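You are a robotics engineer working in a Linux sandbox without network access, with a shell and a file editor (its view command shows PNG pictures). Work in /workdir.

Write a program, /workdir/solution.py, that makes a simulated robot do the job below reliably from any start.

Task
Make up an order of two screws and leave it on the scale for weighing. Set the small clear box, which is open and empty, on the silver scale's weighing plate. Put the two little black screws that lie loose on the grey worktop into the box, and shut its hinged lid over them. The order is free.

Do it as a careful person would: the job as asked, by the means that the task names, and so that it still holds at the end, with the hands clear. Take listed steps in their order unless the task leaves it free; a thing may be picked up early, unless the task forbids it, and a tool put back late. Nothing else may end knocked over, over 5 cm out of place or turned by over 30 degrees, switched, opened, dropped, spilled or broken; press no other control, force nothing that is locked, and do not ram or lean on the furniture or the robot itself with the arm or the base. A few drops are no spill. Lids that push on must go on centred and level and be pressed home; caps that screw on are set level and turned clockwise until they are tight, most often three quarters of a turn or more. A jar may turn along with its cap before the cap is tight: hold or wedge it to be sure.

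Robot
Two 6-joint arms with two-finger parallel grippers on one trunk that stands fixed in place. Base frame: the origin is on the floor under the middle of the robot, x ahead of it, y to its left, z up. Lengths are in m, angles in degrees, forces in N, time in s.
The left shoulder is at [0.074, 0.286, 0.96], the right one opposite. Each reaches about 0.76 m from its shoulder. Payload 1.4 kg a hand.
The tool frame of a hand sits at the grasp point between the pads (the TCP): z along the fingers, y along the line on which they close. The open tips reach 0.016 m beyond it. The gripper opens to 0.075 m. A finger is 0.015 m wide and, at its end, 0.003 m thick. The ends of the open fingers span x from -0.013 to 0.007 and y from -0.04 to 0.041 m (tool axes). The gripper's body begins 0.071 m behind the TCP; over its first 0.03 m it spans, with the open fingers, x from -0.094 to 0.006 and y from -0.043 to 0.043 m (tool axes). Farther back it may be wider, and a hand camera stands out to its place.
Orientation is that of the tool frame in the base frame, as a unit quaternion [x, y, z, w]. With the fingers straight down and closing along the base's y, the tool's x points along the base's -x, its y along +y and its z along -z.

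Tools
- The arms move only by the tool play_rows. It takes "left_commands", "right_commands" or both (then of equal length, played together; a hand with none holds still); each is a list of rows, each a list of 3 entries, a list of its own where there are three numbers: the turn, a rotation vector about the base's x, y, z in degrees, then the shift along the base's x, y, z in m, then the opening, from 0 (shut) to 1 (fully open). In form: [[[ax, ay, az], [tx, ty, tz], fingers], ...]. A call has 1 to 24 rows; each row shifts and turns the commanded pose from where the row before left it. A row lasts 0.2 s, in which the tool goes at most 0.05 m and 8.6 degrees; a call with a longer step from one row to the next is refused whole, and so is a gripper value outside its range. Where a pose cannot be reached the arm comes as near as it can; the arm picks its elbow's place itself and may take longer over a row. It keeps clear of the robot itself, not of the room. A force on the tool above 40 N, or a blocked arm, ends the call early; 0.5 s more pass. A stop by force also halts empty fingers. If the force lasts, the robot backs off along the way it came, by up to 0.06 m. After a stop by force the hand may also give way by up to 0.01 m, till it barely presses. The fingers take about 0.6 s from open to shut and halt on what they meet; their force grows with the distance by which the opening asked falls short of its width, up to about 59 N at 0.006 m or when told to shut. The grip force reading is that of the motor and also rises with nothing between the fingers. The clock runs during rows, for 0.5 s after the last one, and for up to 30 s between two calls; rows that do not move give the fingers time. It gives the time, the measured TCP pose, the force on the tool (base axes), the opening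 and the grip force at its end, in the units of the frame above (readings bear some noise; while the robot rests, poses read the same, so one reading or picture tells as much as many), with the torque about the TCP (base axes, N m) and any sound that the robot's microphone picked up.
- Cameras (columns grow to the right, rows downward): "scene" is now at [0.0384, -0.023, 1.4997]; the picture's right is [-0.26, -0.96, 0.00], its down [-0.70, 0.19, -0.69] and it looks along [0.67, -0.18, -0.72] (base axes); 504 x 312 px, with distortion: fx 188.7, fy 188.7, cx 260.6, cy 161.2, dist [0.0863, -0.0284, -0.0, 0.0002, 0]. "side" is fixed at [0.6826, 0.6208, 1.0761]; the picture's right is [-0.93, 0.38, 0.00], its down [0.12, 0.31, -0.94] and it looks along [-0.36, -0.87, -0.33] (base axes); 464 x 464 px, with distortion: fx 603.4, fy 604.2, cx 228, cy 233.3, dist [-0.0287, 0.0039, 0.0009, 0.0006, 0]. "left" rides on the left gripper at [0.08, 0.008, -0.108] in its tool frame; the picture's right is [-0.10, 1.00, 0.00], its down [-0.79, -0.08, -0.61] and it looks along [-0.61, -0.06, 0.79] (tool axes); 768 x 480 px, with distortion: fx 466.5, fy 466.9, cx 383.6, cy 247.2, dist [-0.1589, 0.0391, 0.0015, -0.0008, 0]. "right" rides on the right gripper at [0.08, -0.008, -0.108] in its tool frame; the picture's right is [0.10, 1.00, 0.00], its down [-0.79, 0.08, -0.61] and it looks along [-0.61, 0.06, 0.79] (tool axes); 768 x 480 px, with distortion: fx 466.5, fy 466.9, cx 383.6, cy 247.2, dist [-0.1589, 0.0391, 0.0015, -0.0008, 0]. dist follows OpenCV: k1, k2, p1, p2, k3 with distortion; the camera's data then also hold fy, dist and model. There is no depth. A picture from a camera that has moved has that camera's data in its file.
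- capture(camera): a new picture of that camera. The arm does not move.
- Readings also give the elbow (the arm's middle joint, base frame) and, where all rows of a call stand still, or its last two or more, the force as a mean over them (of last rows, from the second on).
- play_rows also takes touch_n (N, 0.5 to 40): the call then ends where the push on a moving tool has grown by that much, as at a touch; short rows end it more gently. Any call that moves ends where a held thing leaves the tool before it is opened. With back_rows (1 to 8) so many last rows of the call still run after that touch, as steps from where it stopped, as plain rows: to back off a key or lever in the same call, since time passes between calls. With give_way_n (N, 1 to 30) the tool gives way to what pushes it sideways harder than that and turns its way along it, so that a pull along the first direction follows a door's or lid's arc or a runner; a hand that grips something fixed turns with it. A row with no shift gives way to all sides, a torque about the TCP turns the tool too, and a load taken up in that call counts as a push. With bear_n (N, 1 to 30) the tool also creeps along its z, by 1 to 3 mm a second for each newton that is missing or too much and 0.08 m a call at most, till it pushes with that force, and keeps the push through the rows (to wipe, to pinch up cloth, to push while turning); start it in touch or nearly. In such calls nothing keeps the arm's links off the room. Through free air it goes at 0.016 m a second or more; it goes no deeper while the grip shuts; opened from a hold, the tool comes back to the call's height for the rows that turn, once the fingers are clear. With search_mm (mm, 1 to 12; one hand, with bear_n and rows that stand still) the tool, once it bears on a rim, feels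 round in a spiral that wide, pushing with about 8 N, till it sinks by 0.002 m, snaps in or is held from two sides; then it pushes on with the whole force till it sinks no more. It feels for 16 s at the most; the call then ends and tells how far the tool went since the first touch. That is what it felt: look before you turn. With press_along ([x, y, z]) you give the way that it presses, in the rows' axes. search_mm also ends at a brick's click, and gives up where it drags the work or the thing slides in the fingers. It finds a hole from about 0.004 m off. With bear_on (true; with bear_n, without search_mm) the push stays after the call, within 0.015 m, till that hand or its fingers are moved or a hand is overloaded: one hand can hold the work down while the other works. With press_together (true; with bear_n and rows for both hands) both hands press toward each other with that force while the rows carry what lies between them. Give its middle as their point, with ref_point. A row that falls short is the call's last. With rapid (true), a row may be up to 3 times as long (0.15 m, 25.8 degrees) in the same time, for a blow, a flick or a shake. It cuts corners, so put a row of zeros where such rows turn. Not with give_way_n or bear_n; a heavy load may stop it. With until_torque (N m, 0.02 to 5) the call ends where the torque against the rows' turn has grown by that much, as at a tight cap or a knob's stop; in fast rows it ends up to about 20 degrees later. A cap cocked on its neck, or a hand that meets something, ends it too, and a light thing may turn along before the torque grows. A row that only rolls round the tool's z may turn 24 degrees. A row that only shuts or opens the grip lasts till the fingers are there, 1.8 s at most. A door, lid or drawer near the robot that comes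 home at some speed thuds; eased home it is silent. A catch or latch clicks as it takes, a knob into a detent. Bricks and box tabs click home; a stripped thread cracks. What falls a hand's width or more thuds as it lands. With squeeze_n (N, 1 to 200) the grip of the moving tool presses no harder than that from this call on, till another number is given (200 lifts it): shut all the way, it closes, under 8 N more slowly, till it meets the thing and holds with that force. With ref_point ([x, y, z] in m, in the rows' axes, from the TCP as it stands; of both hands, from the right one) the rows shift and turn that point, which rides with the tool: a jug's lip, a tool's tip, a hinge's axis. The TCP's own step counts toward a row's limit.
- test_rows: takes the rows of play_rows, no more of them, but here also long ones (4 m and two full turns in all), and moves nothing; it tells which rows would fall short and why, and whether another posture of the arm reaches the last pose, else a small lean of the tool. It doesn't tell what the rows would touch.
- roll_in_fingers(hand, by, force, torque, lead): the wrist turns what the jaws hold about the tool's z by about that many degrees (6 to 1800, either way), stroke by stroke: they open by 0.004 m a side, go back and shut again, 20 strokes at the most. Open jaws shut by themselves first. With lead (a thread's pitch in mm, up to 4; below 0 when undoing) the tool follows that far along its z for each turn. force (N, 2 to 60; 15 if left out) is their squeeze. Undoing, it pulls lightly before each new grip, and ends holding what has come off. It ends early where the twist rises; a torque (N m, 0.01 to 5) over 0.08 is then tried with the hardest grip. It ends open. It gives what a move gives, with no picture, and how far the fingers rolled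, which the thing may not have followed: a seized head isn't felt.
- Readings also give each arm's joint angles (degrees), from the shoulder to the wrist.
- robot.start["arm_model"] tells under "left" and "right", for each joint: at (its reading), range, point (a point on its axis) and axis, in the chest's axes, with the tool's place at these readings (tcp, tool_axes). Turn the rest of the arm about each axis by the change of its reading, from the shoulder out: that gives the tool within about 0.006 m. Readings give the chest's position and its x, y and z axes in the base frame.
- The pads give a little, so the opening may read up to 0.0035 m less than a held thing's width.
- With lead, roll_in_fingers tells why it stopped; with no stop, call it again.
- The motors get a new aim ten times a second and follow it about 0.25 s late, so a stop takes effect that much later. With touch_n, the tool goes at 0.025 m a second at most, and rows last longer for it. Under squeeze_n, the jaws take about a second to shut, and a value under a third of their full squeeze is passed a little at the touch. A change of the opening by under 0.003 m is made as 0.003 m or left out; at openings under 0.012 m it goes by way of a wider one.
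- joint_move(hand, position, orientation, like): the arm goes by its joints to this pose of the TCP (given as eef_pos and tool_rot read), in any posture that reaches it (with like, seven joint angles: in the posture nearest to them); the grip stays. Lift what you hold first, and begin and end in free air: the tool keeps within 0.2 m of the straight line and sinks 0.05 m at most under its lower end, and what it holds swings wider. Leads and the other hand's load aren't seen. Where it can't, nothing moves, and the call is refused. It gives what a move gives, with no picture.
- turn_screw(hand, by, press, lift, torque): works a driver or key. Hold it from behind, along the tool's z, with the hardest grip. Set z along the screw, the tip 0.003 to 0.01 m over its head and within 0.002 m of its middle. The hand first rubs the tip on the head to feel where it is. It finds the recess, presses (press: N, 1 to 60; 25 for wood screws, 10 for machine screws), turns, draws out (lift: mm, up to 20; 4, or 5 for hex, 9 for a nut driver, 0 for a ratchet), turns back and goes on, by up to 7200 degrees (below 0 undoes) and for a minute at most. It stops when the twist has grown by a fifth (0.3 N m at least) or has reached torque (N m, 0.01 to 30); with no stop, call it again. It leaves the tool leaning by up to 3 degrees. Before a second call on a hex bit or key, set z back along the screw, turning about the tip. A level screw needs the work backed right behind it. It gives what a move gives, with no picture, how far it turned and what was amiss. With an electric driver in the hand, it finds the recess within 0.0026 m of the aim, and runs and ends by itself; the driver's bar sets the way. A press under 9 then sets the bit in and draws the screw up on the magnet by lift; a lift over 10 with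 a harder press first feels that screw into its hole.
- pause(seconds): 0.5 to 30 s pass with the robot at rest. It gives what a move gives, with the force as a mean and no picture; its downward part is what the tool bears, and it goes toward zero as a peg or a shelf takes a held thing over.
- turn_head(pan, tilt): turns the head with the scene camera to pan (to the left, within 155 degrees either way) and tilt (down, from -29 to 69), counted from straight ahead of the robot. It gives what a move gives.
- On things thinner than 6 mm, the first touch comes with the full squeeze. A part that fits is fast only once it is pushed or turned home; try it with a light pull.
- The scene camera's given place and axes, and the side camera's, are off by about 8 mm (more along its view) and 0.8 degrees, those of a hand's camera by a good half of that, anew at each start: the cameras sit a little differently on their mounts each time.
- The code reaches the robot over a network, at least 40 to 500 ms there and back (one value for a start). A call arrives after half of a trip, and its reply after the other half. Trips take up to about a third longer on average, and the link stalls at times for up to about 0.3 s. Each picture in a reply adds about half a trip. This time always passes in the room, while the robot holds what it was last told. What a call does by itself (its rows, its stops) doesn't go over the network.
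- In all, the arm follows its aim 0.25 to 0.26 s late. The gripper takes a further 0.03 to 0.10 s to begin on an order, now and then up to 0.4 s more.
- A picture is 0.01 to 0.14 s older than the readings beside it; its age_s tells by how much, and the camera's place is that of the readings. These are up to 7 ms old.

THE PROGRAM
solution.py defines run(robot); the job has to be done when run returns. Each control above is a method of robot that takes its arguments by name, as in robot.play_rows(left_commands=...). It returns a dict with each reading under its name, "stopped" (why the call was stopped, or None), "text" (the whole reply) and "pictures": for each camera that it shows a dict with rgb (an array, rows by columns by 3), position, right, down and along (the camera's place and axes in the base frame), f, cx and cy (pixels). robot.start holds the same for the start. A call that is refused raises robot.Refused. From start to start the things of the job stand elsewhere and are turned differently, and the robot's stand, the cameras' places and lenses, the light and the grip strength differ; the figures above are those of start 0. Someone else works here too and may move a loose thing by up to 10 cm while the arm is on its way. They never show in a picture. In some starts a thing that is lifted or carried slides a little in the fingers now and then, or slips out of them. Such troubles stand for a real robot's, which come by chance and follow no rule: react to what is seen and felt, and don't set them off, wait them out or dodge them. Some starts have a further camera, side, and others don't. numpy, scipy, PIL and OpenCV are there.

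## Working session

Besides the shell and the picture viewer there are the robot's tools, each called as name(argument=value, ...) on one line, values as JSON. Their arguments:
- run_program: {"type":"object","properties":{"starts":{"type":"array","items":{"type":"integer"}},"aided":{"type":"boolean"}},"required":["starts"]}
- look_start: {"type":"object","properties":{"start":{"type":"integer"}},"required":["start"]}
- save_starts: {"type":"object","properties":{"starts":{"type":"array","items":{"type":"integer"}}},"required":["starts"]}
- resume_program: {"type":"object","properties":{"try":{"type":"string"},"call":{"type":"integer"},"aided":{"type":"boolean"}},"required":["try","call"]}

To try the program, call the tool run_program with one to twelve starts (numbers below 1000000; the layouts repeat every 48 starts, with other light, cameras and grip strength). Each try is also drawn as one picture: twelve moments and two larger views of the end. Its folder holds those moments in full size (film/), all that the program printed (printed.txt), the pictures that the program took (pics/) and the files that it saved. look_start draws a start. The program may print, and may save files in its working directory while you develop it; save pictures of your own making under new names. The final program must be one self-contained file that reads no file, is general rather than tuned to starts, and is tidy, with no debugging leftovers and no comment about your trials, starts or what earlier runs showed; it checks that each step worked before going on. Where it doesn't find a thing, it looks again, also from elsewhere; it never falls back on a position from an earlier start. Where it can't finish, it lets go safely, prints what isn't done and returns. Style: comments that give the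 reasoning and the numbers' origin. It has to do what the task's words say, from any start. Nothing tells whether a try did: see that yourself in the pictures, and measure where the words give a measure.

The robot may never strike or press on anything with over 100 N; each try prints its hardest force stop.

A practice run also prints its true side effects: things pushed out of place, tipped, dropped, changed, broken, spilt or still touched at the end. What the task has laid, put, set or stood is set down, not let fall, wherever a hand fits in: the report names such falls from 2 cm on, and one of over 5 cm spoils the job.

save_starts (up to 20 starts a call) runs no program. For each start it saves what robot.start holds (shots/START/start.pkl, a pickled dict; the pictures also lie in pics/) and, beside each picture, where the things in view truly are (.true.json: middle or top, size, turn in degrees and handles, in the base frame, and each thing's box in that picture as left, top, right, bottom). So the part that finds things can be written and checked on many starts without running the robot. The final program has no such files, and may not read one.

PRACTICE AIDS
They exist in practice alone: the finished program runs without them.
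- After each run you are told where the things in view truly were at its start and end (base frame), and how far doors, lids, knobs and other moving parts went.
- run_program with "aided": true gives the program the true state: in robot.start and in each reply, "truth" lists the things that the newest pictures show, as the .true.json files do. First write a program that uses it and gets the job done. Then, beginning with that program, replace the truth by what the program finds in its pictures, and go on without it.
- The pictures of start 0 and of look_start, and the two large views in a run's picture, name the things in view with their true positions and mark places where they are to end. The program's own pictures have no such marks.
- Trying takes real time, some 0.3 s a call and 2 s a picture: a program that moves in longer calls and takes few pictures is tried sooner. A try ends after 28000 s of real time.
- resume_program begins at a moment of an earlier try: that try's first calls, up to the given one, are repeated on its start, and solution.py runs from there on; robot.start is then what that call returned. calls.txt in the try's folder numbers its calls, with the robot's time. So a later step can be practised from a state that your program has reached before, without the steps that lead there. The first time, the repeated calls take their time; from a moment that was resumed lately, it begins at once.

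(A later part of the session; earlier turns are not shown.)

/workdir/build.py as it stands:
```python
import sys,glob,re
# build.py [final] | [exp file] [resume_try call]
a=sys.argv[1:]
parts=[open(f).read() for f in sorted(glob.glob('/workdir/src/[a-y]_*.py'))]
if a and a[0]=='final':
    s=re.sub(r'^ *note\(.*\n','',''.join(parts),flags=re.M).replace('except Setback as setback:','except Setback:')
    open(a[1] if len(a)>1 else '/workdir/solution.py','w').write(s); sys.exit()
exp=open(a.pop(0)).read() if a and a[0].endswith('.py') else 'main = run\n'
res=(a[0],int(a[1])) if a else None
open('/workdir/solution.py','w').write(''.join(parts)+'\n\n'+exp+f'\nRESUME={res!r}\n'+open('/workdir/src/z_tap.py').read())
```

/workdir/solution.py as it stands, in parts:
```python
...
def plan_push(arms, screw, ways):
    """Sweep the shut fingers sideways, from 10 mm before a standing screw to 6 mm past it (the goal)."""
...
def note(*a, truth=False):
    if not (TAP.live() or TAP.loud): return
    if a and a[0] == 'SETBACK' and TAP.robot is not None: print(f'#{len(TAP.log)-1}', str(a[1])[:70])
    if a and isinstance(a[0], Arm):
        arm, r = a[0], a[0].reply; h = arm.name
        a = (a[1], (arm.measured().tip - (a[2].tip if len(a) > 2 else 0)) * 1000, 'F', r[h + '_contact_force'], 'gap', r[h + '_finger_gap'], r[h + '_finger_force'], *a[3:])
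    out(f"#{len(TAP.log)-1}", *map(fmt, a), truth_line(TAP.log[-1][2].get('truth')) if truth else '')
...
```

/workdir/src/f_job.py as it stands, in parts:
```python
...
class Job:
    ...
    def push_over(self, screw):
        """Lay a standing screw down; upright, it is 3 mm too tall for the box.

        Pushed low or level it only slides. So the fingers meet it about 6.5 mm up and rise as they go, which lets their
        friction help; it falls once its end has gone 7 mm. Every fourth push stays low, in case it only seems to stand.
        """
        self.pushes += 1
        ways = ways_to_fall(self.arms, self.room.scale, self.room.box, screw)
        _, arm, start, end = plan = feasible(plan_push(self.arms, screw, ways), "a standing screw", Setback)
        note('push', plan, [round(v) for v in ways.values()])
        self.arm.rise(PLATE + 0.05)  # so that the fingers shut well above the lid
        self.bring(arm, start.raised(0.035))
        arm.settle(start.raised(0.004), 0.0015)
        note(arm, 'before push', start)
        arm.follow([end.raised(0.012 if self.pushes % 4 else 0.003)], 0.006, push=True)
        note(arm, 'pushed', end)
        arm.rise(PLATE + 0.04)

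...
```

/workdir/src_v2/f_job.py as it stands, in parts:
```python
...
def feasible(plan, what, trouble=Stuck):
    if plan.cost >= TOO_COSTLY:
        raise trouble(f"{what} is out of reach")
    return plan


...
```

```bash
cd /workdir && cat src/c_find.py
```

```text
# ---- Finding the things ----

# The scale's own x axis points away from its display and tare button, which lie at the near end of its flat top.
PLATE = TOP + 0.018
SCALE_HALF, SCALE_CORNER = np.array([0.110, 0.085]), 0.02
PAN_MIDDLE, PAN_HALF = np.array([0.018, 0.0, 0.0]), np.array([0.070, 0.070])
DISPLAY_MIDDLE, DISPLAY_HALF = np.array([-0.086, 0.0]), np.array([0.0125, 0.0305])
BUTTON_MIDDLE, BUTTON_RADIUS = np.array([-0.086, -0.055]), 0.0085
# The box's own x axis runs along its hinge, which is on the side of +y. It is measured to the middle of its walls.
BOX_HALF, BOX_HEIGHT, BOX_FLOOR = np.array([0.0305, 0.0165]), 0.011, 0.003
HINGE = np.array([0.0, 0.017, 0.012])
LID_WIDTH, LID_OPEN = 0.034, 150.0
LID_LAID_BACK = 110  # beyond this angle the lid is out of the way of fingers that reach into the box
# An M3 x 8 with a cap head. Lying on its head's rim and its end, it has its middle 2.5 mm over the ground.
SCREW_LENGTH, SCREW_HEAD, SCREW_AXIS = 0.011, 0.0053, 0.0025
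# Corners of the part of the worktop in which the arms can work.
WORK_LOW, WORK_HIGH = np.array([0.28, -0.34]), np.array([0.76, 0.36])


class Place:
    """Where a thing stands: the point under its middle, its turn about the vertical, and how well it was seen."""

    def __init__(self, x, y, z, yaw, score=0.0):
        self.point, self.yaw, self.score = np.array([x, y, z]), wrap(yaw), score
        self.axes = turn([0, 0, yaw])

    def to_world(self, points):
        return np.asarray(points) @ self.axes.T + self.point

    def to_local(self, points):
        return (np.asarray(points) - self.point) @ self.axes

    def near(self, other, distance, angle=180.0):
        return norm(self.point - other.point) < distance and abs(wrap(self.yaw - other.yaw)) <= angle


def along_lines(corners, spacing, closed=True):
    """Points along a polygon's sides, each with the side's direction (rows of six)."""
    corners = np.array(corners, float)
    rows = []
    for a, b in zip(corners, np.roll(corners, -1, 0) if closed else corners[1:]):
        count = max(1, round(norm(b - a) / spacing))
        rows += [np.r_[a + (b - a) * (k + 0.5) / count, (b - a) / norm(b - a)] for k in range(count)]
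    return np.array(rows)


def rectangle(half, z, middle=(0, 0)):
    return [(middle[0] + i * half[0], middle[1] + j * half[1], z) for i, j in ((1, 1), (-1, 1), (-1, -1), (1, -1))]


def scale_outline(spacing):
    """The top's rim, and the display and button, which tell the front from the back and so count double."""
    corners = np.array([ahead(90 * k + angle) for k in range(4) for angle in (0, 30, 60, 90)]) * SCALE_CORNER
    rim = np.repeat(rectangle(SCALE_HALF - SCALE_CORNER, 0), 4, axis=0) + corners
    button = [np.r_[BUTTON_MIDDLE, 0] + BUTTON_RADIUS * ahead(angle) for angle in range(0, 360, 45)]
    return np.r_[along_lines(rim, spacing * 2), along_lines(rectangle(DISPLAY_HALF, 0, DISPLAY_MIDDLE), spacing),
                 along_lines(button, spacing)]


def lid_point(angle, out, along=0.0):
    """A point of the lid, so far out from the hinge, in the box's own axes."""
    return HINGE + [along, -out * np.cos(np.radians(angle)), out * np.sin(np.radians(angle))]


def tray_outline(spacing):
    """The walls' top and, since it shows more faintly, with fewer points their foot."""
    return np.r_[along_lines(rectangle(BOX_HALF, BOX_HEIGHT - 0.0005), spacing),
                 along_lines(rectangle(BOX_HALF, 0.0008), spacing * 1.5)]


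def lid_outline(angle, spacing):
    corners = [lid_point(angle, out, side * BOX_HALF[0])
               for out, side in ((0.001, 1), (LID_WIDTH, 1), (LID_WIDTH, -1), (0.001, -1))]
    return along_lines(corners, spacing, closed=False)


def box_outline(angle, spacing):
    return np.r_[tray_outline(spacing), lid_outline(angle, spacing)]


def edge_field(view, distance):
    """Edges as complex numbers: angle twice the edge's direction, strength up to 1 (half at 2.5 % a pixel)."""
    smooth = blur(view.grey, np.clip(0.0008 * view.focal / distance, 1.0, 2.5))
    slope = cv2.Sobel(smooth, -1, 1, 0) / 8 + 1j * cv2.Sobel(smooth, -1, 0, 1) / 8
    return -slope ** 2 / (np.abs(slope) ** 2 + 0.025 ** 2) * view.free


def ridge_field(view, distance):
    """The same for the clear box, whose edges show as bluish lines 1 mm wide or, in flat light, as faint steps."""
    sigma = np.clip(0.0005 * view.focal / distance, 1.1, 2.2)
    colours = np.log(view.rgb.astype(np.float32) + 10)
    smooth = blur(colours[..., 2] - 0.5 * colours[..., 0], sigma)
    xx, yy, xy = (cv2.Sobel(smooth, -1, *order) * sigma ** 2 / 4 for order in ((2, 0), (0, 2), (1, 1)))
    bend = (xx - yy) + 2j * xy
    slope = (cv2.Sobel(smooth, -1, 1, 0) + 1j * cv2.Sobel(smooth, -1, 0, 1)) * sigma / 8
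    field = bend * np.clip(-(xx + yy) / (np.abs(bend) + 1e-6), 0, 1) - 0.25 * slope ** 2 / (np.abs(slope) + 1e-6)
    return field / (np.abs(field) + 1e-6) * np.tanh(np.abs(field) / 0.012) * view.free


def agreement(values, step):
    """How well field values agree (-1 to 1) with lines whose direction in the picture is that complex step."""
    return ((values[..., 0] + 1j * values[..., 1]) * np.conj(step) / (step + 1e-9)).real


class Evidence:
    """How well lines in space agree with the edges or ridges of some pictures."""

    def __init__(self, views, field_of, near):
        self.views = views
        fields = [field_of(v, norm(v.place - near)) for v in views]
        self.fields = [np.dstack([f.real, f.imag, v.free]).astype(np.float32) for f, v in zip(fields, views)]

    def at(self, outline, place):
        """The summed agreement of each piece of an outline, and the number of pictures that show it."""
        points, directions = place.to_world(outline[:, :3]), outline[:, 3:] @ place.axes.T
        total, shown = 0, 0
        for view, field in zip(self.views, self.fields):
            pixels = view.project(points)
            step = view.project(points + 0.001 * directions) - pixels
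            values = np.stack([sample(field[..., k], pixels) for k in range(3)], -1)
            total = total + agreement(values, step[..., 0] + 1j * step[..., 1])
            shown = shown + values[..., 2]
        return total, shown

    def score(self, outline, place):
        """About the mean agreement. A piece that is in view but doesn't show counts against; a hidden one doesn't."""
        total, shown = self.at(outline, place)
        return np.mean((total - 0.1 * shown) / np.maximum(shown, 1) ** 0.7) / max(shown.max(), 1) ** 0.3

    def refine(self, outline, place):
        z = place.point[2]
        best, score = climb(lambda p: self.score(outline, Place(p[0], p[1], z, p[2])),
                            [*place.point[:2], place.yaw], [0.001, 0.001, 1.5])
        return Place(best[0], best[1], z, best[2], score)

    def search(self, outline, low, high, z, yaws, cell, keep=5):
        """The likeliest places of an outline whose middle lies between two corners of the floor plan.

        Each height (in steps of 2 mm) and direction (in steps of 15 degrees) of a piece gets one map of agreement
        over the floor plan. Trying a turn at all places then only takes adding up shifted maps.
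        """
        border = int(np.linalg.norm(outline[:, :2], axis=1).max() / cell) + 2
        xs, ys = (np.arange(a - border * cell, b + border * cell, cell) for a, b in zip(low, high))
        plan = np.dstack([*np.meshgrid(xs, ys), np.zeros((len(ys), len(xs)))]).astype(np.float32)
        fields = [blur(f, 0.8) for f in self.fields]

        @lru_cache(maxsize=None)
        def layer(height):
            points, looks = plan + np.float32([0, 0, z + height * 0.002]), []
            for view, field in zip(self.views, fields):
                pixels = view.project(points)
                steps = [(view.project(points + 0.002 * axis) - pixels).view(np.complex64)[..., 0]
                         for axis in np.eye(3, dtype=np.float32)]
                looks.append((cv2.remap(field, pixels, None, cv2.INTER_LINEAR), steps))
            return looks

        @lru_cache(maxsize=None)
        def piece_map(height, heading, rise):
            direction = turn([0, 0, heading * 15]) @ turn([0, -rise * 15, 0])[:, 0]
            summed, shown = 0, 0
            for values, steps in layer(height):
                summed = summed + agreement(values, sum(float(d) * s for d, s in zip(direction, steps)))
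                shown = shown + values[..., 2]
            return summed / np.maximum(shown, 1) ** 0.7

        rows, columns = len(ys) - 2 * border, len(xs) - 2 * border
        found = []
        for yaw in yaws:
            axes, total = turn([0, 0, yaw]), np.zeros((rows, columns), np.float32)
            for point, along in zip(outline[:, :3] @ axes.T, outline[:, 3:] @ axes.T):
                upward = round(np.degrees(np.arcsin(along[2])) / 15)
                around = round(np.degrees(np.arctan2(along[1], along[0])) / 15) % (24 if upward else 12)
                j, i = np.round(point[:2] / cell).astype(int) + border
                total += piece_map(round(point[2] / 0.002), around, upward)[i:i + rows, j:j + columns]
            _, peak, _, (j, i) = cv2.minMaxLoc(total)
            found.append(Place(xs[j + border], ys[i + border], z, yaw, peak))
        distinct = []
        for place in sorted(found, key=lambda p: -p.score):
            if not any(place.near(other, 4 * cell, 10) for other in distinct):
                distinct.append(place)
        return distinct[:keep]


def find_scale(views):
    """The scale's likeliest place. Steps of 3 degrees and 2 mm keep its rim within about an edge's width."""
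    evidence = Evidence(views, edge_field, np.r_[(WORK_LOW + WORK_HIGH) / 2, PLATE])
    guesses = evidence.search(scale_outline(0.008), WORK_LOW + 0.08, WORK_HIGH - 0.08, PLATE, range(0, 360, 3), 0.002)
    return max((evidence.refine(scale_outline(0.004), g) for g in guesses), key=lambda p: p.score)


def scale_is_missing(view, scale):
    """Whether a picture that takes in a good part of the scale's place lacks its edges within 15 mm of there."""
    evidence, outline = Evidence([view], edge_field, scale.point), scale_outline(0.004)

    def lacking(guess):
        place = evidence.refine(outline, guess)
        total, shown = evidence.at(outline, place)
        return shown.mean() > 0.3 and (total.sum() < 0.3 * shown.sum() or not place.near(scale, 0.015))

    # A picture that shows little worktop may be placed some millimetres off, which is beyond a local fit.
    low, high, yaws = scale.point[:2] - 0.01, scale.point[:2] + 0.01, scale.yaw + np.arange(-4, 5, 2)
    return lacking(scale) and lacking(evidence.search(outline, low, high, PLATE, yaws, 0.001)[0])


def find_box(views, low, high, z, angle):
    """Places on the level z that may be the box with its lid at that angle, the likeliest first."""
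    evidence = Evidence(views, ridge_field, np.r_[(low + high) / 2, z])
    guesses = evidence.search(box_outline(angle, 0.006), low, high, z, range(0, 360, 4), 0.0015)
    return sorted((evidence.refine(box_outline(angle, 0.003), g) for g in guesses), key=lambda p: -p.score)


def refind_box(view, box, reach, angles):
    """The box within that reach and 24 degrees of its last place, and which of these lid angles fits best."""
    evidence = Evidence([view], ridge_field, box.point)
    outline = box_outline(angles[0], 0.005) if len(angles) == 1 else tray_outline(0.004)
    low, high = box.point[:2] - reach, box.point[:2] + reach
    fits = []
    for guess in evidence.search(outline, low, high, box.point[2], box.yaw + np.arange(-24, 25, 3), 0.001, 3):
        tray = evidence.refine(outline, guess)
        angle = angles[np.argmax([evidence.score(lid_outline(a, 0.003), tray) for a in angles])]
        fits.append((evidence.refine(box_outline(angle, 0.003), tray), angle))
    return max(fits, key=lambda fit: fit[0].score)


def scale_distance(scale, points):
    """How far points lie outside the scale's rounded footprint (negative inside)."""
    beyond = np.abs(scale.to_local(points)[..., :2]) - (SCALE_HALF - SCALE_CORNER)
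    return np.linalg.norm(np.maximum(beyond, 0), axis=-1) + np.minimum(beyond.max(-1), 0) - SCALE_CORNER


def hidden_by_scale(view, scale, points, margin):
    """Whether worktop points lie under the scale or, as this view looks, behind it."""
    return np.minimum(scale_distance(scale, points), scale_distance(scale, view.crossing(points, PLATE))) < margin


def cabinet_feet(view, scale):
    """In every fourth row of the floor plan, the nearest point that is clearly bluer than the worktop."""
    pixels = view.project(GRID_POINTS)
    colours = blur(np.log(view.rgb.astype(np.float32) + 6), 1.0)
    blueness = cv2.remap(colours[..., 2] - colours[..., 0], pixels, None, cv2.INTER_LINEAR)
    # The scale's top is left out, as it mirrors the cabinet.
    shown = cv2.remap(view.free, pixels, None, cv2.INTER_NEAREST) > 0
    shown &= ~hidden_by_scale(view, scale, GRID_POINTS, 0.004)
    # Speckle close to the scale is surely worktop. Shadows have another tint, so its bluer part sets the standard.
    worktop = blueness[shown & view.worktop & (scale_distance(scale, GRID_POINTS) < 0.04)]
    if len(worktop) < 1000:
        return []
    blue = shown & (blueness > np.percentile(worktop, 80) + 0.3)
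    # The box's edges are bluish too, but thinner than 5 mm.
    blue = cv2.morphologyEx(blue.astype(np.uint8), cv2.MORPH_OPEN, np.ones((5, 5), np.uint8)) > 0
    rows = np.flatnonzero(blue.any(1))[::4]
    return [GRID_POINTS[i, j] for i, j in zip(rows, blue[rows].argmax(1))]


def find_cabinet(views, scale):
    """The foot of the blue parts cabinet's front, its x axis pointing into the cabinet; None if it isn't seen."""
    feet = np.array([foot for view in views if view.matches >= WELL_PLACED for foot in cabinet_feet(view, scale)])
    if len(feet) < 15:
        return None
    # The front is the line behind the scale with the most points within 5 mm behind it and the fewest before it.
    fronts = []
    for yaw in np.arange(-60, 60.1, 0.5):
        nearest = scale.point @ ahead(yaw) + SCALE_HALF.min()
        depths = np.sort([nearest] + [depth for depth in feet @ ahead(yaw) if depth > nearest])
        support = np.searchsorted(depths, depths + 0.005) - np.arange(len(depths)) * 1.5
        fronts.append(Place(*ahead(yaw)[:2] * depths[support.argmax()], TOP, yaw, support.max()))
    best = max(fronts, key=lambda front: front.score)
    if best.score < 12:
        return None
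    local = best.to_local(feet)
    (depth, slope), _ = climb(lambda p: np.exp(-((local[:, 0] - p[0] - p[1] * local[:, 1]) / 0.002) ** 2).sum(),
                              [0.002, 0], [0.001, 0.005])
    return Place(*best.to_world([depth, 0, 0]), best.yaw - np.degrees(slope), best.score)


def darkness(view):
    """How much darker each pixel is than its surroundings, from 0 to 1; a glint counts as the dark beside it."""
    bright = blur(view.rgb.astype(np.float32).mean(2), 0.8)
    dulled = cv2.morphologyEx(bright, cv2.MORPH_OPEN, disc(3))
    around = cv2.morphologyEx(dulled, cv2.MORPH_CLOSE, disc(11))  # just wider than a screw's head at the fingertips
    glints = cv2.dilate((bright > np.maximum(1.2 * around, 2 * dulled)).astype(np.uint8), disc(2))
    return np.clip(1 - (np.where(glints, dulled, bright) + 2) / (around + 2), 0, 1)


def dark_at(view, point):
    """Whether something dark lies within 6 px (about 2 mm from close by) of this point."""
    return cv2.getRectSubPix(darkness(view) * view.free, (13, 13), tuple(view.project(point))).max() > 0.5


class Screw(Place):
    """A screw that lies with its head toward -x, or one that has fallen and stands on its head."""

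    def __init__(self, x, y, z, yaw, score=0.0, upright=False):
        super().__init__(x, y, z, yaw, score)
        self.upright = upright

    def shape(self, view, origin, size, fine=3):
        """Its silhouette in a window of the picture: head and shank, which the head tilts by 1 in 10."""
        ring = np.radians(np.arange(0, 360, 30))
        shape = np.zeros((size * fine, size * fine), np.uint8)
        for ends, radius in (((-0.0055, -0.0025), 0.00275), ((-0.0025, 0.0055), 0.0015)):
            x, y, z = np.array([(end, radius * np.cos(a), radius * np.sin(a)) for end in ends for a in ring]).T
            points = np.c_[z, y, x + SCREW_LENGTH / 2] if self.upright else np.c_[x, y, z + SCREW_AXIS - 0.1 * x]
            pixels = (view.project(self.to_world(points)) - origin + 0.5) * fine - 0.5
            cv2.fillConvexPoly(shape, cv2.convexHull(np.round(pixels).astype(np.int32)), 255)
        return blur(cv2.resize(shape, (size, size), interpolation=cv2.INTER_AREA).astype(np.float32) / 255, 1.0)


def fit_screw(view, dark, pixel, z, wary):
    """The screw that best explains a dark spot, in a window of 18 mm; its score is the likeness, up to 1."""
    half = int(0.009 * view.focal / norm(view.back_project([pixel], z)[0] - view.place)) + 3
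    slack = half // 2 + 1
    origin = np.round(pixel) - half
    window = cv2.getRectSubPix(dark, (2 * (half + slack) + 1,) * 2, tuple((origin + half).astype(float)))

    def fit(yaw, upright=False):
        height = z + (SCREW_LENGTH / 2 if upright else SCREW_AXIS)
        guess = Screw(*view.back_project([pixel], height)[0, :2], z, yaw, upright=upright)
        likeness = cv2.matchTemplate(window, guess.shape(view, origin, 2 * half + 1), cv2.TM_CCOEFF_NORMED)
        _, score, _, shift = cv2.minMaxLoc(likeness)
        return Screw(*view.back_project([pixel + np.array(shift) - slack], height)[0, :2], z, yaw, score, upright)

    rough = max(map(fit, range(0, 360, 20)), key=lambda screw: screw.score)
    lying = max([rough] + [fit(rough.yaw + by) for by in (-10, -5, 5, 10)], key=lambda screw: screw.score)
    # A standing screw looks much like one that lies along the line of sight. It is far rarer, so a tie (within 0.03)
    # only counts as standing if there is reason to be wary.
    standing = fit(0, upright=True)
    return standing if standing.score > lying.score + (-0.03 if wary else 0.03) else lying


def spot_screws(view, z, allowed, wary):
    """Screws lying by themselves on the level z, at points that pass the test given; the likeliest first."""
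    dark = darkness(view)
    count, labels, stats, middles = cv2.connectedComponentsWithStats((dark > 0.4).astype(np.uint8))
    points = view.back_project(middles, z + SCREW_AXIS)
    # A finger or the worktop's edge (over 60 px long) close to a screw must not spoil its likeness.
    large = np.r_[False, stats[1:, 2:4].max(1) > 60]
    dark[cv2.dilate(large[labels].astype(np.uint8), disc(2)) > 0] = 0
    found = []
    for k in np.flatnonzero(allowed(points[1:])) + 1 if count > 1 else ():
        # A screw covers 24 mm2 end on and 40 mm2 from the side; glints take from that, and its shadow adds to it.
        _, _, width, height, area = stats[k]
        pixel_size = norm(points[k] - view.place) / view.focal
        if not (8e-6 < area * pixel_size ** 2 < 9e-5 and max(width, height) * pixel_size < 0.018):
            continue
        spot = (labels == k).astype(np.uint8)
        ring = (cv2.dilate(spot, disc(6)) > cv2.dilate(spot, disc(2))) & (view.free > 0)
        if view.free[spot > 0].mean() < 0.7 or not ring.any():
            continue
        # The corner of a shadow is no darker than the rest of it; a screw is darker than all around it.
        contrast = np.percentile(view.grey[ring], 15) - np.percentile(view.grey[spot > 0], 25)
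        if contrast > 0.2:
            found.append(fit_screw(view, dark, middles[k], z, wary))
    return sorted((screw for screw in found if screw.score > 0.7), key=lambda screw: -screw.score)
```

```bash
cd /workdir && cat src/d_arm.py src/e_plan.py
```

```text
# ---- Moving an arm ----

FULL_GAP = 0.075
# The drawers' pull tabs stand out from the cabinet's front, in three rows.
TAB_REACH, TAB_HEIGHTS = 0.015, TOP + np.array([0.057, 0.154, 0.252])
# Under this elbow angle the arm is so straight that a small step of the hand is a large swing of the elbow.
STRETCHED = 50
# How far a joint trails its aim: a part of its own (degrees), and a part that grows with its load (degrees per N m).
# These are measured typical values; Arm.follow learns the rest as it goes.
FRICTION, LOAD_FRICTION = np.array([0.22, 0.0, 0.1, 0.3, 0.25, 0.25]), 0.075
# Corners of a finger (tool axes, y counted from the pad's face), then of the gripper's body and a ball about the
# camera (tool axes and radius).
FINGER_HULL = np.array([(6, 2.5, 16), (-5, 2.5, 16), (6, 4.7, 4), (-16, 4, 5), (6, 6.7, -8), (-24, 6, -7),
                        (6, 11, -20), (-42, 9, -15), (6, 19, -34), (-65, 14, -32), (8, 27, -48), (8, 27, -66),
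                        (-100, 20, -55)]) * 1e-3
BODY_HULL = np.array([*product((-100, 6), (-45, 45), (-70, -110), (0,)), (88, 0, -117, 25)]) * 1e-3


class Stuck(Exception):
    """The job can't go on."""


class Setback(Exception):
    """A step went wrong; the job takes stock and tries again."""


class Pose(NamedTuple):
    """Where the fingertips are, how the hand stands (see attitude) and how far it is open."""
    tip: np.ndarray
    heading: float
    lean: float
    bank: float = 0.0
    gap: float = FULL_GAP

    @property
    def tool(self):
        return attitude(self.heading, self.lean, self.bank)

    def shifted(self, by):
        return self._replace(tip=self.tip + by)

    def raised(self, by):
        return self.shifted(by * UP)

    def backed(self, by):
        return self.shifted(-by * self.tool[:, 2])

    def steps_to(self, goal, pace, turn_pace=7.0):
        """Evenly spaced poses from this one (left out) to the goal, all with the goal's gap."""
        turned = norm(turn_of(goal.tool @ self.tool.T))
        count = int(max(norm(goal.tip - self.tip) / pace, turned / turn_pace)) + 1
        return [Pose(*(a + (b - a) * (k + 1) / count for a, b in zip(self[:4], goal)), goal.gap) for k in range(count)]


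def block_distance(points, middle, half):
    return (np.abs(points - middle) - half).max(-1)


def box_distance(box, lid, points):
    """How far points lie outside the box, and outside the space under its lid at that angle."""
    local, (_, out, high) = box.to_local(points), lid_point(lid, LID_WIDTH)
    under_lid = block_distance(local, [0, (out + HINGE[1]) / 2, 0], [BOX_HALF[0], abs(out - HINGE[1]) / 2, high])
    return np.minimum(block_distance(local, 0, [*BOX_HALF, BOX_HEIGHT]), under_lid)


class Room:
    """What is known of the things that the arms must keep clear of, and whether the lid's catch was heard."""

    def __init__(self):
        self.scale = self.cabinet = self.box = None
        self.lid, self.clicked = LID_OPEN, False

    def height_over(self, points, mind_box):
        """How far points are from the worktop, the scale and, if it is to be minded, the box."""
        spare = points[:, 2] - TOP
        if self.scale:
            spare = np.minimum(spare, np.maximum(scale_distance(self.scale, points), points[:, 2] - PLATE))
        if self.box and mind_box:
            spare = np.minimum(spare, box_distance(self.box, self.lid, points) - 0.001)
        return spare

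    def before_cabinet(self, points, radii=0.0):
        """How far balls are before the tabs. Between their rows a hand may go nearer, but it counts as a tight fit."""
        if self.cabinet is None:
            return np.ones(len(points))
        face = -self.cabinet.to_local(points)[:, 0] - radii
        from_tab = np.abs(points[:, 2:] - TAB_HEIGHTS).min(1) - radii
        between_tabs = face - TAB_REACH * np.clip(1.6 - from_tab / 0.015, 0, 1)
        return np.maximum(face - TAB_REACH, np.minimum(between_tabs, 0.002))


class Arm:
    """Moves one hand's fingertips to true places, and takes its pictures."""

    def __init__(self, robot, name, room):
        self.robot, self.name, self.room, self.reply = robot, name, room, robot.start
        self.side = 1 if name == "left" else -1
        self.kinematics = Kinematics(robot.start["arm_model"][name], np.array(robot.start["chest position"]))
        self.calibration = Calibration(self.kinematics, robot.start["pictures"][name], *self.reading())
        self.shoulder = self.kinematics.points[0]
        self.aim = self.reading()  # the commanded pose, from which the next rows count
        self.lag_errors = np.zeros((2, 6))
        self.offset = np.zeros(3)  # where the last picture showed the fingertips, less where the calibration has them
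        self.load = np.zeros((0, 3))  # corners of the box in the hand (tool axes, from the fingertips)
        self.pose = self.measured()
        # Straight before its own shoulder and 18 cm over the worktop, a hand is clear of the work and the other arm.
        self.parking = Pose(np.array([0.28, 0.30 * self.side, TOP + 0.18]), 0, 0)

    def reading(self):
        return (np.array(self.reply[self.name + "_eef_pos"]),
                Rotation.from_quat(self.reply[self.name + "_tool_rot"]).as_matrix())

    def gap(self):
        return self.reply[self.name + "_finger_gap"]

    def squeeze(self):
        return self.reply[self.name + "_finger_force"]

    def picture(self):
        return self.robot.capture(camera=self.name)["pictures"][self.name]

    def measured(self):
        """The hand's true pose, as far as readings, calibration and the last picture tell it."""
        tcp, tool = self.calibration.true_pose(*self.reading())
        heading, bank, pitch = Rotation.from_matrix(tool * [-1, 1, -1]).as_euler("ZXY", degrees=True)
        return Pose(tcp + tool @ TIP + self.offset, heading, -pitch, bank, self.gap())

    def bearing(self, point):
        """The heading that points from the shoulder to this point."""
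        return np.degrees(np.arctan2(*(point - self.shoulder)[1::-1]))

    def joints_for(self, pose):
        return self.calibration.joints_for(pose.tip - self.offset - pose.tool @ TIP, pose.tool)

    def hull(self, pose, joints):
        """Balls (middles and radii) that outline the hand, its load, the wrist and its motor."""
        kinematics, tool, finger = self.kinematics, pose.tool, FINGER_HULL + [0, pose.gap / 2, 0]
        local = np.r_[finger, finger * [1, -1, 1], BODY_HULL[:, :3]] - TIP
        # The hand's turn may be 2 degrees off, which is 4 % of the distance from the fingertips.
        radii = np.r_[np.zeros(2 * len(finger)), BODY_HULL[:, 3]] + 0.04 * np.linalg.norm(local, axis=1)
        wrist = pose.tip + tool @ (kinematics.tool.T @ (kinematics.wrist - kinematics.tcp) - TIP)
        motor = wrist - 0.07 * kinematics.links(joints)[4][0] @ kinematics.axes[4]
        return (np.r_[np.r_[local, self.load] @ tool.T + pose.tip, [wrist, motor]],
                np.r_[radii, np.zeros(len(self.load)), 0.05, 0.052])

    def spare(self, pose, mind_box=True, grace=0.0):
        """How much room a pose leaves: over the things below, before the cabinet, and in the joints' ranges.

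        A degree counts as a millimetre. Under 30 degrees the elbow no longer lands the hand well, and under 26 its
        friction alone reads as a force that stops the arm.
        """
        joints = self.joints_for(pose)
        points, radii = self.hull(pose, joints)
        limits = np.r_[joints - self.kinematics.range[:, 0], self.kinematics.range[:, 1] - joints]
        return np.array([(self.room.height_over(points + grace * UP, mind_box) - radii).min(),
                         self.room.before_cabinet(points, radii).min(),
                         0.001 * min(limits.min(), (joints[2] - 30) / 2, 3 * (joints[2] - 26))])

    def strain(self, *poses):
        """A cost: nothing with 10 mm to spare, and steeply more once there is none. Fingertips may touch down."""
        spare = np.min([self.spare(pose, mind_box=False, grace=0.01) for pose in poses], axis=0) / 0.01
        return float(np.sum(3 * np.clip(1 - spare, 0, None) ** 2 + 30 * np.clip(-spare, 0, None)))

    def lag_limits(self, joints):
        """How far each joint's aim must lie under or over its reading before the joint moves."""
        friction = FRICTION + LOAD_FRICTION * np.abs(self.kinematics.weight_moments(joints))
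        return np.sort([-friction, friction] + self.lag_errors, axis=0)

    def follow(self, goals, pace=0.03, push=False, **options):
        """Take the hand through these poses in straight lines, at that pace a row; push if it may touch something.

        Each joint's aim leads by its friction on the side to which it moves, so that the hand itself arrives. The
        lead changes sides six times as fast as the joint moves: at once for a real move, but not for a mere tremble.
        """
        kinematics = self.kinematics
        joints = kinematics.inverse(*self.reading())
        lag = kinematics.inverse(*self.aim) - joints
        rows, last, swung = [], self.measured(), 0
        for goal in goals:
            for pose in last.steps_to(goal, pace):
                wanted = self.joints_for(pose)
                limits = self.lag_limits(wanted)
                # A stretched elbow follows slowly and would pull the hand off its line, so it gets 2 degrees a row.
                swing = abs(min(wanted[2], STRETCHED) - min(joints[2], STRETCHED))
                lag, joints = np.clip(lag + 6 * (wanted - joints), *limits), wanted
                rows += self.rows_to(*kinematics.forward(joints + lag), pose.gap, swing / 2)
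                swung += swing
            last = goal
        self.pose = last
        self.play(rows, **options)
        if not push:
            if swung > 4:
                self.reply = self.robot.pause(seconds=1.5)
            # A joint that was sliding to the end now rests by just its friction off its aim: learn a part of that.
            trailing = joints + lag - kinematics.inverse(*self.reading())
            self.lag_errors += 0.4 * (lag == limits) * np.clip(trailing - limits, -0.6, 0.6)

    def rows_to(self, tcp, tool, gap, slow=0.0):
        """More than slow rows that bring the aim to this pose, each within the robot's 0.05 m and 8.6 degrees."""
        shift, rotation = tcp - self.aim[0], turn_of(tool @ self.aim[1].T)
        count = int(max(norm(shift) / 0.049, norm(rotation) / 8.5, slow)) + 1
        self.aim = tcp, tool
        return [[(rotation / count).tolist(), (shift / count).tolist(), float(np.clip(gap / FULL_GAP, 0, 1))]] * count

    def play(self, rows, **options):
        """Play rows, 24 to a call. After a stop the robot counts on from where the hand is."""
        for first in range(0, len(rows), 24):
            self.reply = self.robot.play_rows(**{self.name + "_commands": rows[first:first + 24]}, **options)
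            self.room.clicked |= "click" in (self.reply.get("heard") or "")
            if self.reply["stopped"]:
                self.aim = self.reading()
                self.pose = self.measured()._replace(gap=self.pose.gap)
                raise Setback(self.reply["stopped"])

    def settle(self, goal, within=0.0015, pace=0.01):
        """Go to a pose near by, and correct till the fingertips rest within that distance of it."""
        for _ in range(4):
            self.follow([goal], pace)
            if norm(self.measured().tip - goal.tip) < within:
                break

    def cleared(self, pose, needed):
        """The pose, moved up or back by 3 mm at a time till it has the room needed."""
        for _ in range(40):
            low, cramped, limited = self.spare(pose) < needed
            if low:
                pose = pose.raised(0.003)
            elif cramped:
                pose = pose.shifted(-0.003 * self.room.cabinet.axes[:, 0])
            elif limited and self.joints_for(pose)[2] < STRETCHED:
                pose = pose.shifted(-0.003 * ahead(self.bearing(pose.tip)))
            else:
                break
        return pose

    def travel(self, goal, pace=0.03):
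        """Go straight to the goal, but bend the way wherever it would come too near to something.

        A moving hand strays by about 10 mm, so it keeps 15 mm away. It goes no higher than that: what slips from the
        fingers bounces about as far as it falls.
        """
        start, way = self.measured(), []
        ends = [(end.tip, self.spare(end) - 0.001) for end in (start, goal)]
        # From or to a stretched arm the fingertips dip, by up to 0.8 mm for each degree that the elbow lacks.
        dip = 0.0008 * max([0] + [STRETCHED - self.joints_for(end)[2] for end in (start, goal)])
        for pose in start.steps_to(goal, 0.02):
            # No more room is asked than the ends have, but the height over things grows with the distance from them.
            needed = [spare + [0.5 * norm(pose.tip - tip), 0, 0] for tip, spare in ends]
            way.append(self.cleared(pose, np.min(needed + [[0.015 + dip, 0.015, 0.005]], axis=0)))
        self.follow(way, pace)

    def rise(self, height):
        """Lift the hand straight up, or back where a tab or the arm's length is in the way. Short lifts can stick."""
        start = self.measured()._replace(gap=self.pose.gap)
        if start.tip[2] < height:
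            needed = np.minimum(self.spare(start), [-1, 0.003, 0.002]) - [0, 0.001, 0.0003]
            way = [self.cleared(pose, needed) for pose in start.steps_to(start.raised(height - start.tip[2]), 0.012)]
            self.follow(way, 0.02)
            if self.measured().tip[2] < height - 0.005:
                self.settle(way[-1], 0.005)

    def grip(self, gap, **options):
        """Open or shut the fingers. A thing that settles between them may end the call; the gap tells the outcome."""
        self.pose = self.pose._replace(gap=gap)
        with suppress(Setback):
            self.play(self.rows_to(*self.aim, gap), **options)

    def holds(self, width):
        """Whether a thing of that width is between the fingers. The pads give, so the gap may read a little less."""
        pressing = self.squeeze() > 2 or self.gap() > self.pose.gap + 0.002
        return pressing and max(0.0008, 0.85 * width - 0.0005) < self.gap() < width + 0.0025


# ---- Planning ----

# Each way of doing a step gets a cost. The costs only rank the ways: 1 is a mild drawback, a second carry of the box
# is worth 7, and 25 is what a pose costs that lacks about 6 mm of room (see Arm.strain), which rules it out.
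SECOND_CARRY, TOO_COSTLY = 7, 25
# The cost of each lean. Leaning gains reach and keeps the hand's body off the cabinet, but it lowers the camera: at 45
# degrees that is only 10 mm over the fingertips' level.
LEANS = {20: 0, 28: 0.1, 12: 0.1, 34: 0.4, 40: 0.9, 45: 1.6}
SCREW_LEANS = (5, 12, 20, 28, 34, 40, 45)
# How far askew the pads may meet a screw, end to end (True) or across its head; they turn it straight as they shut.
SCREW_TURNS = [(askew, True) for askew in range(-20, 21, 5)] + [(askew, False) for askew in range(-40, 41, 10)]
# Fingertips inside the box stay 3 mm over its floor. That leaves 5 mm of wall to pinch, and sets a screw down softly.
IN_BOX = BOX_FLOOR + 0.003
# Places along the box at which the fingers, opened to let a screw go, stay clear of the end walls.
DROP_SPOTS = (-0.012, -0.006, 0, 0.006, 0.012)
# What the fingers hold of the box: one wall, or its whole length.
WALL, LENGTH = 0.0018, 0.062
# To fold the lid the fingers close about a point half way between the front wall and the open lid's edge. By the time
# the lid stands upright they are 40 mm apart, and the front one has pushed the box along by 13 mm.
FOLD_MIDDLE, FOLD_SHIFT = np.array([0.0, 0.0155, 0.0]), np.array([0.0, 0.013, 0.0])
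# Rolled this far, the other fingertip is 8.5 mm up at a gap of 17 mm: low enough to press the 12 mm high lid home.
FOLD_BANK = 30


class Plan(NamedTuple):
    cost: float
    arm: Arm = None
    pose: Pose = None
    goal: object = None


def cheapest(plans, strain, limit=TOO_COSTLY):
    """The plan whose own cost and strain add up least; strains are only worked out while they can matter."""
    best = Plan(TOO_COSTLY)
    for plan in sorted(plans, key=lambda p: p.cost):
        if plan.cost >= limit:
            break
        cost = plan.cost + strain(plan, limit - plan.cost)
        if cost < limit:
            best, limit = plan._replace(cost=cost), cost
    return best


def feasible(plan, what, trouble=Stuck):
    if plan.cost >= TOO_COSTLY:
        raise trouble(f"{what} is out of reach")
    return plan


def facing(arm, point, direction):
    """Of the two headings along a line, the one that points away from the shoulder."""
    return arm.bearing(point) + wrap(direction - arm.bearing(point), 180)


def working_strain(arm, pose, *more):
    """The strain of working at a pose, and of the pose 35 mm back from which the hand looks at it."""
    return arm.strain(pose, pose.backed(0.035), *more)


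def sideways(arm, pose):
    """A mild cost for a hand that is turned away from its arm's own plane."""
    return (wrap(pose.heading - arm.bearing(pose.tip)) / 90) ** 2


def carried(pose, box, stand):
    """The pose that is to the box at its new stand what this pose is to the box."""
    return pose._replace(tip=stand.to_world(box.to_local(pose.tip)), heading=pose.heading + wrap(stand.yaw - box.yaw))


def box_grips(arm, box):
    """The ways to hold the box: cost, where the fingertips go, heading, opening, and the width held.

    Best is the middle of the front wall, then an end wall; both need the lid open. The whole length leaves the fingers
    only 6 mm a side. A grip nearer to the hand gains reach, but costs, as the box then hangs off centre.
    """
    along, across = facing(arm, box.point, box.yaw), facing(arm, box.point, box.yaw + 90)
    if arm.room.lid > LID_LAID_BACK:
        for back in (0.003, 0.022):
            yield 40 * back, box.to_world([0, -BOX_HALF[1], IN_BOX]) - back * ahead(along), along, 0.02, WALL
        for end in (-BOX_HALF[0], BOX_HALF[0]):
            yield 0.6, box.to_world([end, 0, IN_BOX]) - 0.003 * ahead(across), across, 0.02, WALL
    for back in (0.003, 0.011, 0.018) if ahead(across) @ box.axes[:, 1] < 0 else (0.003,):
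        yield 0.6 + 80 * back, box.to_world([0, 0, 0.003]) - back * ahead(across), across, FULL_GAP, LENGTH


def plan_grips(arms, box):
    """All grips on the box that an arm can reach; the goal of each is the width held."""
    plans = []
    for arm in arms:
        for (own_cost, tip, heading, gap, width), (lean, cost) in product(box_grips(arm, box), LEANS.items()):
            pose = Pose(tip, heading, lean, gap=gap)
            plans.append(Plan(own_cost + cost + sideways(arm, pose) + working_strain(arm, pose), arm, pose, width))
    return [plan for plan in plans if plan.cost < TOO_COSTLY]


def plan_carry(grips, box, stand, limit=TOO_COSTLY):
    """The best of these grips for setting the box down; the lean stays, as the box is to stay level."""
    def strain(plan, _):
        down = carried(plan.pose, box, stand)
        return sideways(plan.arm, down) + working_strain(plan.arm, down)
    return cheapest(grips, strain, limit)


def plan_drop(arm, box, gap=0.016, taken=(), spots=DROP_SPOTS):
    """Lower a screw onto the box's middle line, away from the spots that are taken; the goal is its spot."""
    plans = []
    for along, (lean, cost) in product(spots, LEANS.items()):
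        point = box.to_world([along, 0, IN_BOX])
        heading = arm.bearing(point)
        # A finger that comes down on the first screw could flick it out, and two that touch can't be counted.
        crowding = sum(6 * max(1 - abs(along - other) / 0.024, 0) ** 2 for other in taken)
        # The fingers' ends reach 11 mm forward of their corner.
        plans.append(Plan(cost + crowding, arm, Pose(point - 0.005 * ahead(heading), heading, lean, gap=gap), along))
    return cheapest(plans, lambda plan, _: working_strain(arm, plan.pose))


def slid(box):
    """Where the box stands once the fingers have pushed its lid upright."""
    return Place(*box.to_world(FOLD_SHIFT), box.yaw)


def fold_pose(level, box, gap):
    """The hand rolled about the tip of the finger at the box's front wall, lifting the one behind the lid."""
    side = np.sign(level.tool[:, 1] @ box.axes[:, 1])
    pose = level._replace(bank=side * FOLD_BANK, gap=gap)
    front = box.to_world([box.to_local(level.tip)[0], -BOX_HALF[1] - 0.001, 0])
    return pose._replace(tip=front + side * pose.tool[:, 1] * gap / 2)


def plan_fold(arms, box, limit=TOO_COSTLY):
    """Take the box's front wall and the open lid's edge, 65 mm apart, between the fingers."""
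    middle = box.to_world(FOLD_MIDDLE)
    plans = []
    for arm, (lean, cost) in product(arms, LEANS.items()):
        heading = facing(arm, middle, box.yaw)
        pose = Pose(middle - 0.002 * ahead(heading), heading, lean)
        plans.append(Plan(cost + (wrap(heading - arm.bearing(middle)) / 50) ** 2, arm, pose))

    def strain(plan, _):
        folding = fold_pose(plan.pose, slid(box), 0.045)
        return working_strain(plan.arm, plan.pose, folding, folding.raised(0.03))
    return cheapest(plans, strain, limit)


def on_pan(scale, box, margin):
    """Whether the whole box stands on the weighing plate, by that margin."""
    corners = scale.to_local(box.to_world(rectangle(BOX_HALF, 0))) - PAN_MIDDLE
    return bool((np.abs(corners[:, :2]) < PAN_HALF - margin).all())


def line_of_sight(arm, pose):
    """Points from just over the fingertips to the hand's camera."""
    return np.linspace(pose.tip + SCREW_AXIS * UP, pose.tip + pose.tool @ (arm.calibration.given_place - TIP), 30)


def crowds(box, plan):
    """Whether the open box is within 6 mm of the planned hand, or between its fingertips and its camera."""
    arm, pose = plan.arm, plan.pose
    points, radii = arm.hull(pose, arm.joints_for(pose))
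    sight = line_of_sight(arm, pose)
    distances = box_distance(box, LID_OPEN, np.r_[points, sight])
    return (distances - np.r_[radii, np.zeros(len(sight))]).min() < 0.006


def plan_stand(arms, scale, box, make_way=None):
    """Where on the pan the box should stand (the goal): near the middle, and so that all later steps can be reached.

    The box may come to rest some 5 mm off its aim. So it keeps 8 mm from the pan's rim, and it is tried 5 mm farther
    from the arms that are to fill it, and 5 mm nearer to a planned hand for which it has to make way.
    """
    grips, stands = plan_grips(arms, box), []
    least = min([TOO_COSTLY] + [grip.cost for grip in grips])
    for x, y in product((0.028, 0.014, 0, -0.012, -0.022, -0.03), (-0.04, -0.028, -0.014, 0, 0.014, 0.028, 0.04)):
        point = scale.to_world(PAN_MIDDLE + [x, y, 0])
        filling = np.mean([min(plan_drop(arm, Place(*point, arm.bearing(point)), spots=[0.005]).cost, 20)
                           for arm in ([make_way.arm] if make_way else arms)])
        for stand in (Place(*point, yaw) for yaw in range(0, 360, 15)):
            if on_pan(scale, stand, 0.008) and on_pan(scale, slid(stand), 0.008):
                off = norm((stand.point + slid(stand).point) / 2 - scale.to_world(PAN_MIDDLE))
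                turning = abs(wrap(stand.yaw - box.yaw)) / 200
                stands.append(Plan(least + filling + (off / 0.022) ** 2 + turning, goal=stand))

    def strain(plan, limit):
        if make_way:
            toward = make_way.pose.tip - plan.goal.point
            if crowds(Place(*plan.goal.point + 0.005 * toward / norm(toward), plan.goal.yaw), make_way):
                return TOO_COSTLY
        folding = plan_fold(arms, plan.goal, limit).cost
        # Where no single grip can turn the box far enough for its lid, a second carry on the pan will.
        if box.point[2] == TOP:
            folding = min(folding, SECOND_CARRY)
        return folding + plan_carry(grips, box, plan.goal, limit + least - folding).cost - least
    return cheapest(stands, strain)


def screw_grip(screw, heading, lean, endwise):
    """The pose in which the pads meet the screw's two ends, or else its head, with 7 mm to spare a side."""
    # At the screw's height, the pads have their middle about this far ahead of the fingers' corner (see FINGER).
    back = np.interp(lean, (5, 20, 34, 45), (0.0053, 0.0027, 0.0008, -0.0015))
    point = screw.to_world([0 if endwise else -0.004, 0, 0])
    return Pose(point - back * ahead(heading), heading, lean, gap=0.024 if endwise else 0.02)


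def on_target(pose, grip):
    """Whether the pads would meet the screw; the more the hand leans, the narrower they are at the screw's height."""
    miss = (pose.tip - grip.tip) @ turn([0, 0, grip.heading])
    return bool((np.abs(miss) < [np.interp(grip.lean, (5, 28), (0.002, 0.0009)), 0.0025, 0.004]).all())


def plan_screw(arms, screw, misses, box=None, near=None):
    """How to take a screw, at a heading near the one given; the goal tells whether it is held end to end.

    Its flat ends can't roll out of the pads as its round head can, so the head is second best, until the ends have
    been missed a few times. The more level the fingers' ends are, the more of them meets the screw.
    """
    plans = []
    for arm, lean, (askew, endwise) in product(arms, SCREW_LEANS, SCREW_TURNS):
        base = arm.bearing(screw.point) if near is None else near
        heading = base + (askew if screw.upright else wrap(screw.yaw + askew + 90 * endwise - base, 180))
        cost = (lean / 24) ** 2 + 3 * norm(screw.point - arm.shoulder)
        cost += (askew / 14) ** 2 * (1 + lean / 20) if endwise else (askew / 25) ** 2 + 7 - 3 * min(misses, 3)
        plans.append(Plan(cost, arm, screw_grip(screw, heading, lean, endwise), endwise))

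    def strain(plan, _):
        if box and crowds(box, plan):
            return TOO_COSTLY
        # Close behind the scale, the hand can't see the screw and must go by an earlier, rougher measure.
        blind = plan.arm.room.height_over(line_of_sight(plan.arm, plan.pose), mind_box=False).min() < 0
        return working_strain(plan.arm, plan.pose) + 4 * blind
    return cheapest(plans, strain)


def ways_to_fall(arms, scale, box, screw):
    """The cost of each direction in which a standing screw may be pushed over. It then lies about 15 mm on.

    In the box, both it and the fingers need room. Elsewhere it should be easy to take, and the nearer to the scale it
    lies, the safer it is from the worktop's edges.
    """
    costs = {}
    for direction in range(0, 360, 20):
        fallen = Screw(*screw.point + 0.015 * ahead(direction), direction)
        if screw.point[2] > PLATE:
            ends = box.to_local([fallen.point, screw.point - 0.011 * ahead(direction)])[:, :2]
            costs[direction] = 500 * max(block_distance(ends, 0, BOX_HALF).max() + 0.008, 0)
        else:
            costs[direction] = plan_screw(arms, fallen, 0, box).cost + 100 * norm(fallen.point - scale.point)
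    return {direction: cost - min(costs.values()) for direction, cost in costs.items()}


def plan_push(arms, screw, ways):
    """Sweep the shut fingers sideways, from 10 mm before a standing screw to 6 mm past it (the goal)."""
    plans = []
    for arm, (lean, cost), direction in product(arms, LEANS.items(), ways):
        pose = screw_grip(screw, facing(arm, screw.point, direction + 90), lean, True)._replace(gap=0.002)
        start, end = (pose.shifted(by * ahead(direction)) for by in (-0.01, 0.006))
        plans.append(Plan(cost + ways[direction] + sideways(arm, pose), arm, start, end))
    return cheapest(plans, lambda plan, _: working_strain(plan.arm, plan.pose, plan.goal))
```

```bash
cd /workdir && python3 build.py final && python3 lint.py; wc -l solution.py; grep -n "note(\|Tap\|open(\|pickle\|truth" solution.py; cp solution.py final_v5.py; rm -rf src_v5; cp -r src src_v5; python3 -c "import ast;ast.parse(open('solution.py').read())"; md5sum solution.py
```

```text
unused ['_', 'run']
undefined []
unused local push_over {'plan'}
long [] bad ['print(']
1900 solution.py
153:    """What lies between one arm's readings and the truth."""
7fb05f0c7d9ad36deae40da2f71dda0f  solution.py
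```

```bash
cd /workdir && python3 - <<'E'
p='src/f_job.py'
s=open(p).read()
s=s.replace('''        _, arm, start, end = plan = feasible(plan_push(self.arms, screw, ways), "a standing screw", Setback)
        note('push', plan, [round(v) for v in ways.values()])
''','''        _, arm, start, end = feasible(plan_push(self.arms, screw, ways), "a standing screw", Setback)
        note('push', arm.name, start, [round(v) for v in ways.values()])
''')
open(p,'w').write(s)
E
python3 build.py final && python3 lint.py; cp solution.py final_v5.py; rm -rf src_v5; cp -r src src_v5; md5sum solution.py
```

```text
unused ['_', 'run']
undefined []
long [] bad ['print(']
6ef05fd8bb4d41b12ba573c186a03a4f  solution.py
```

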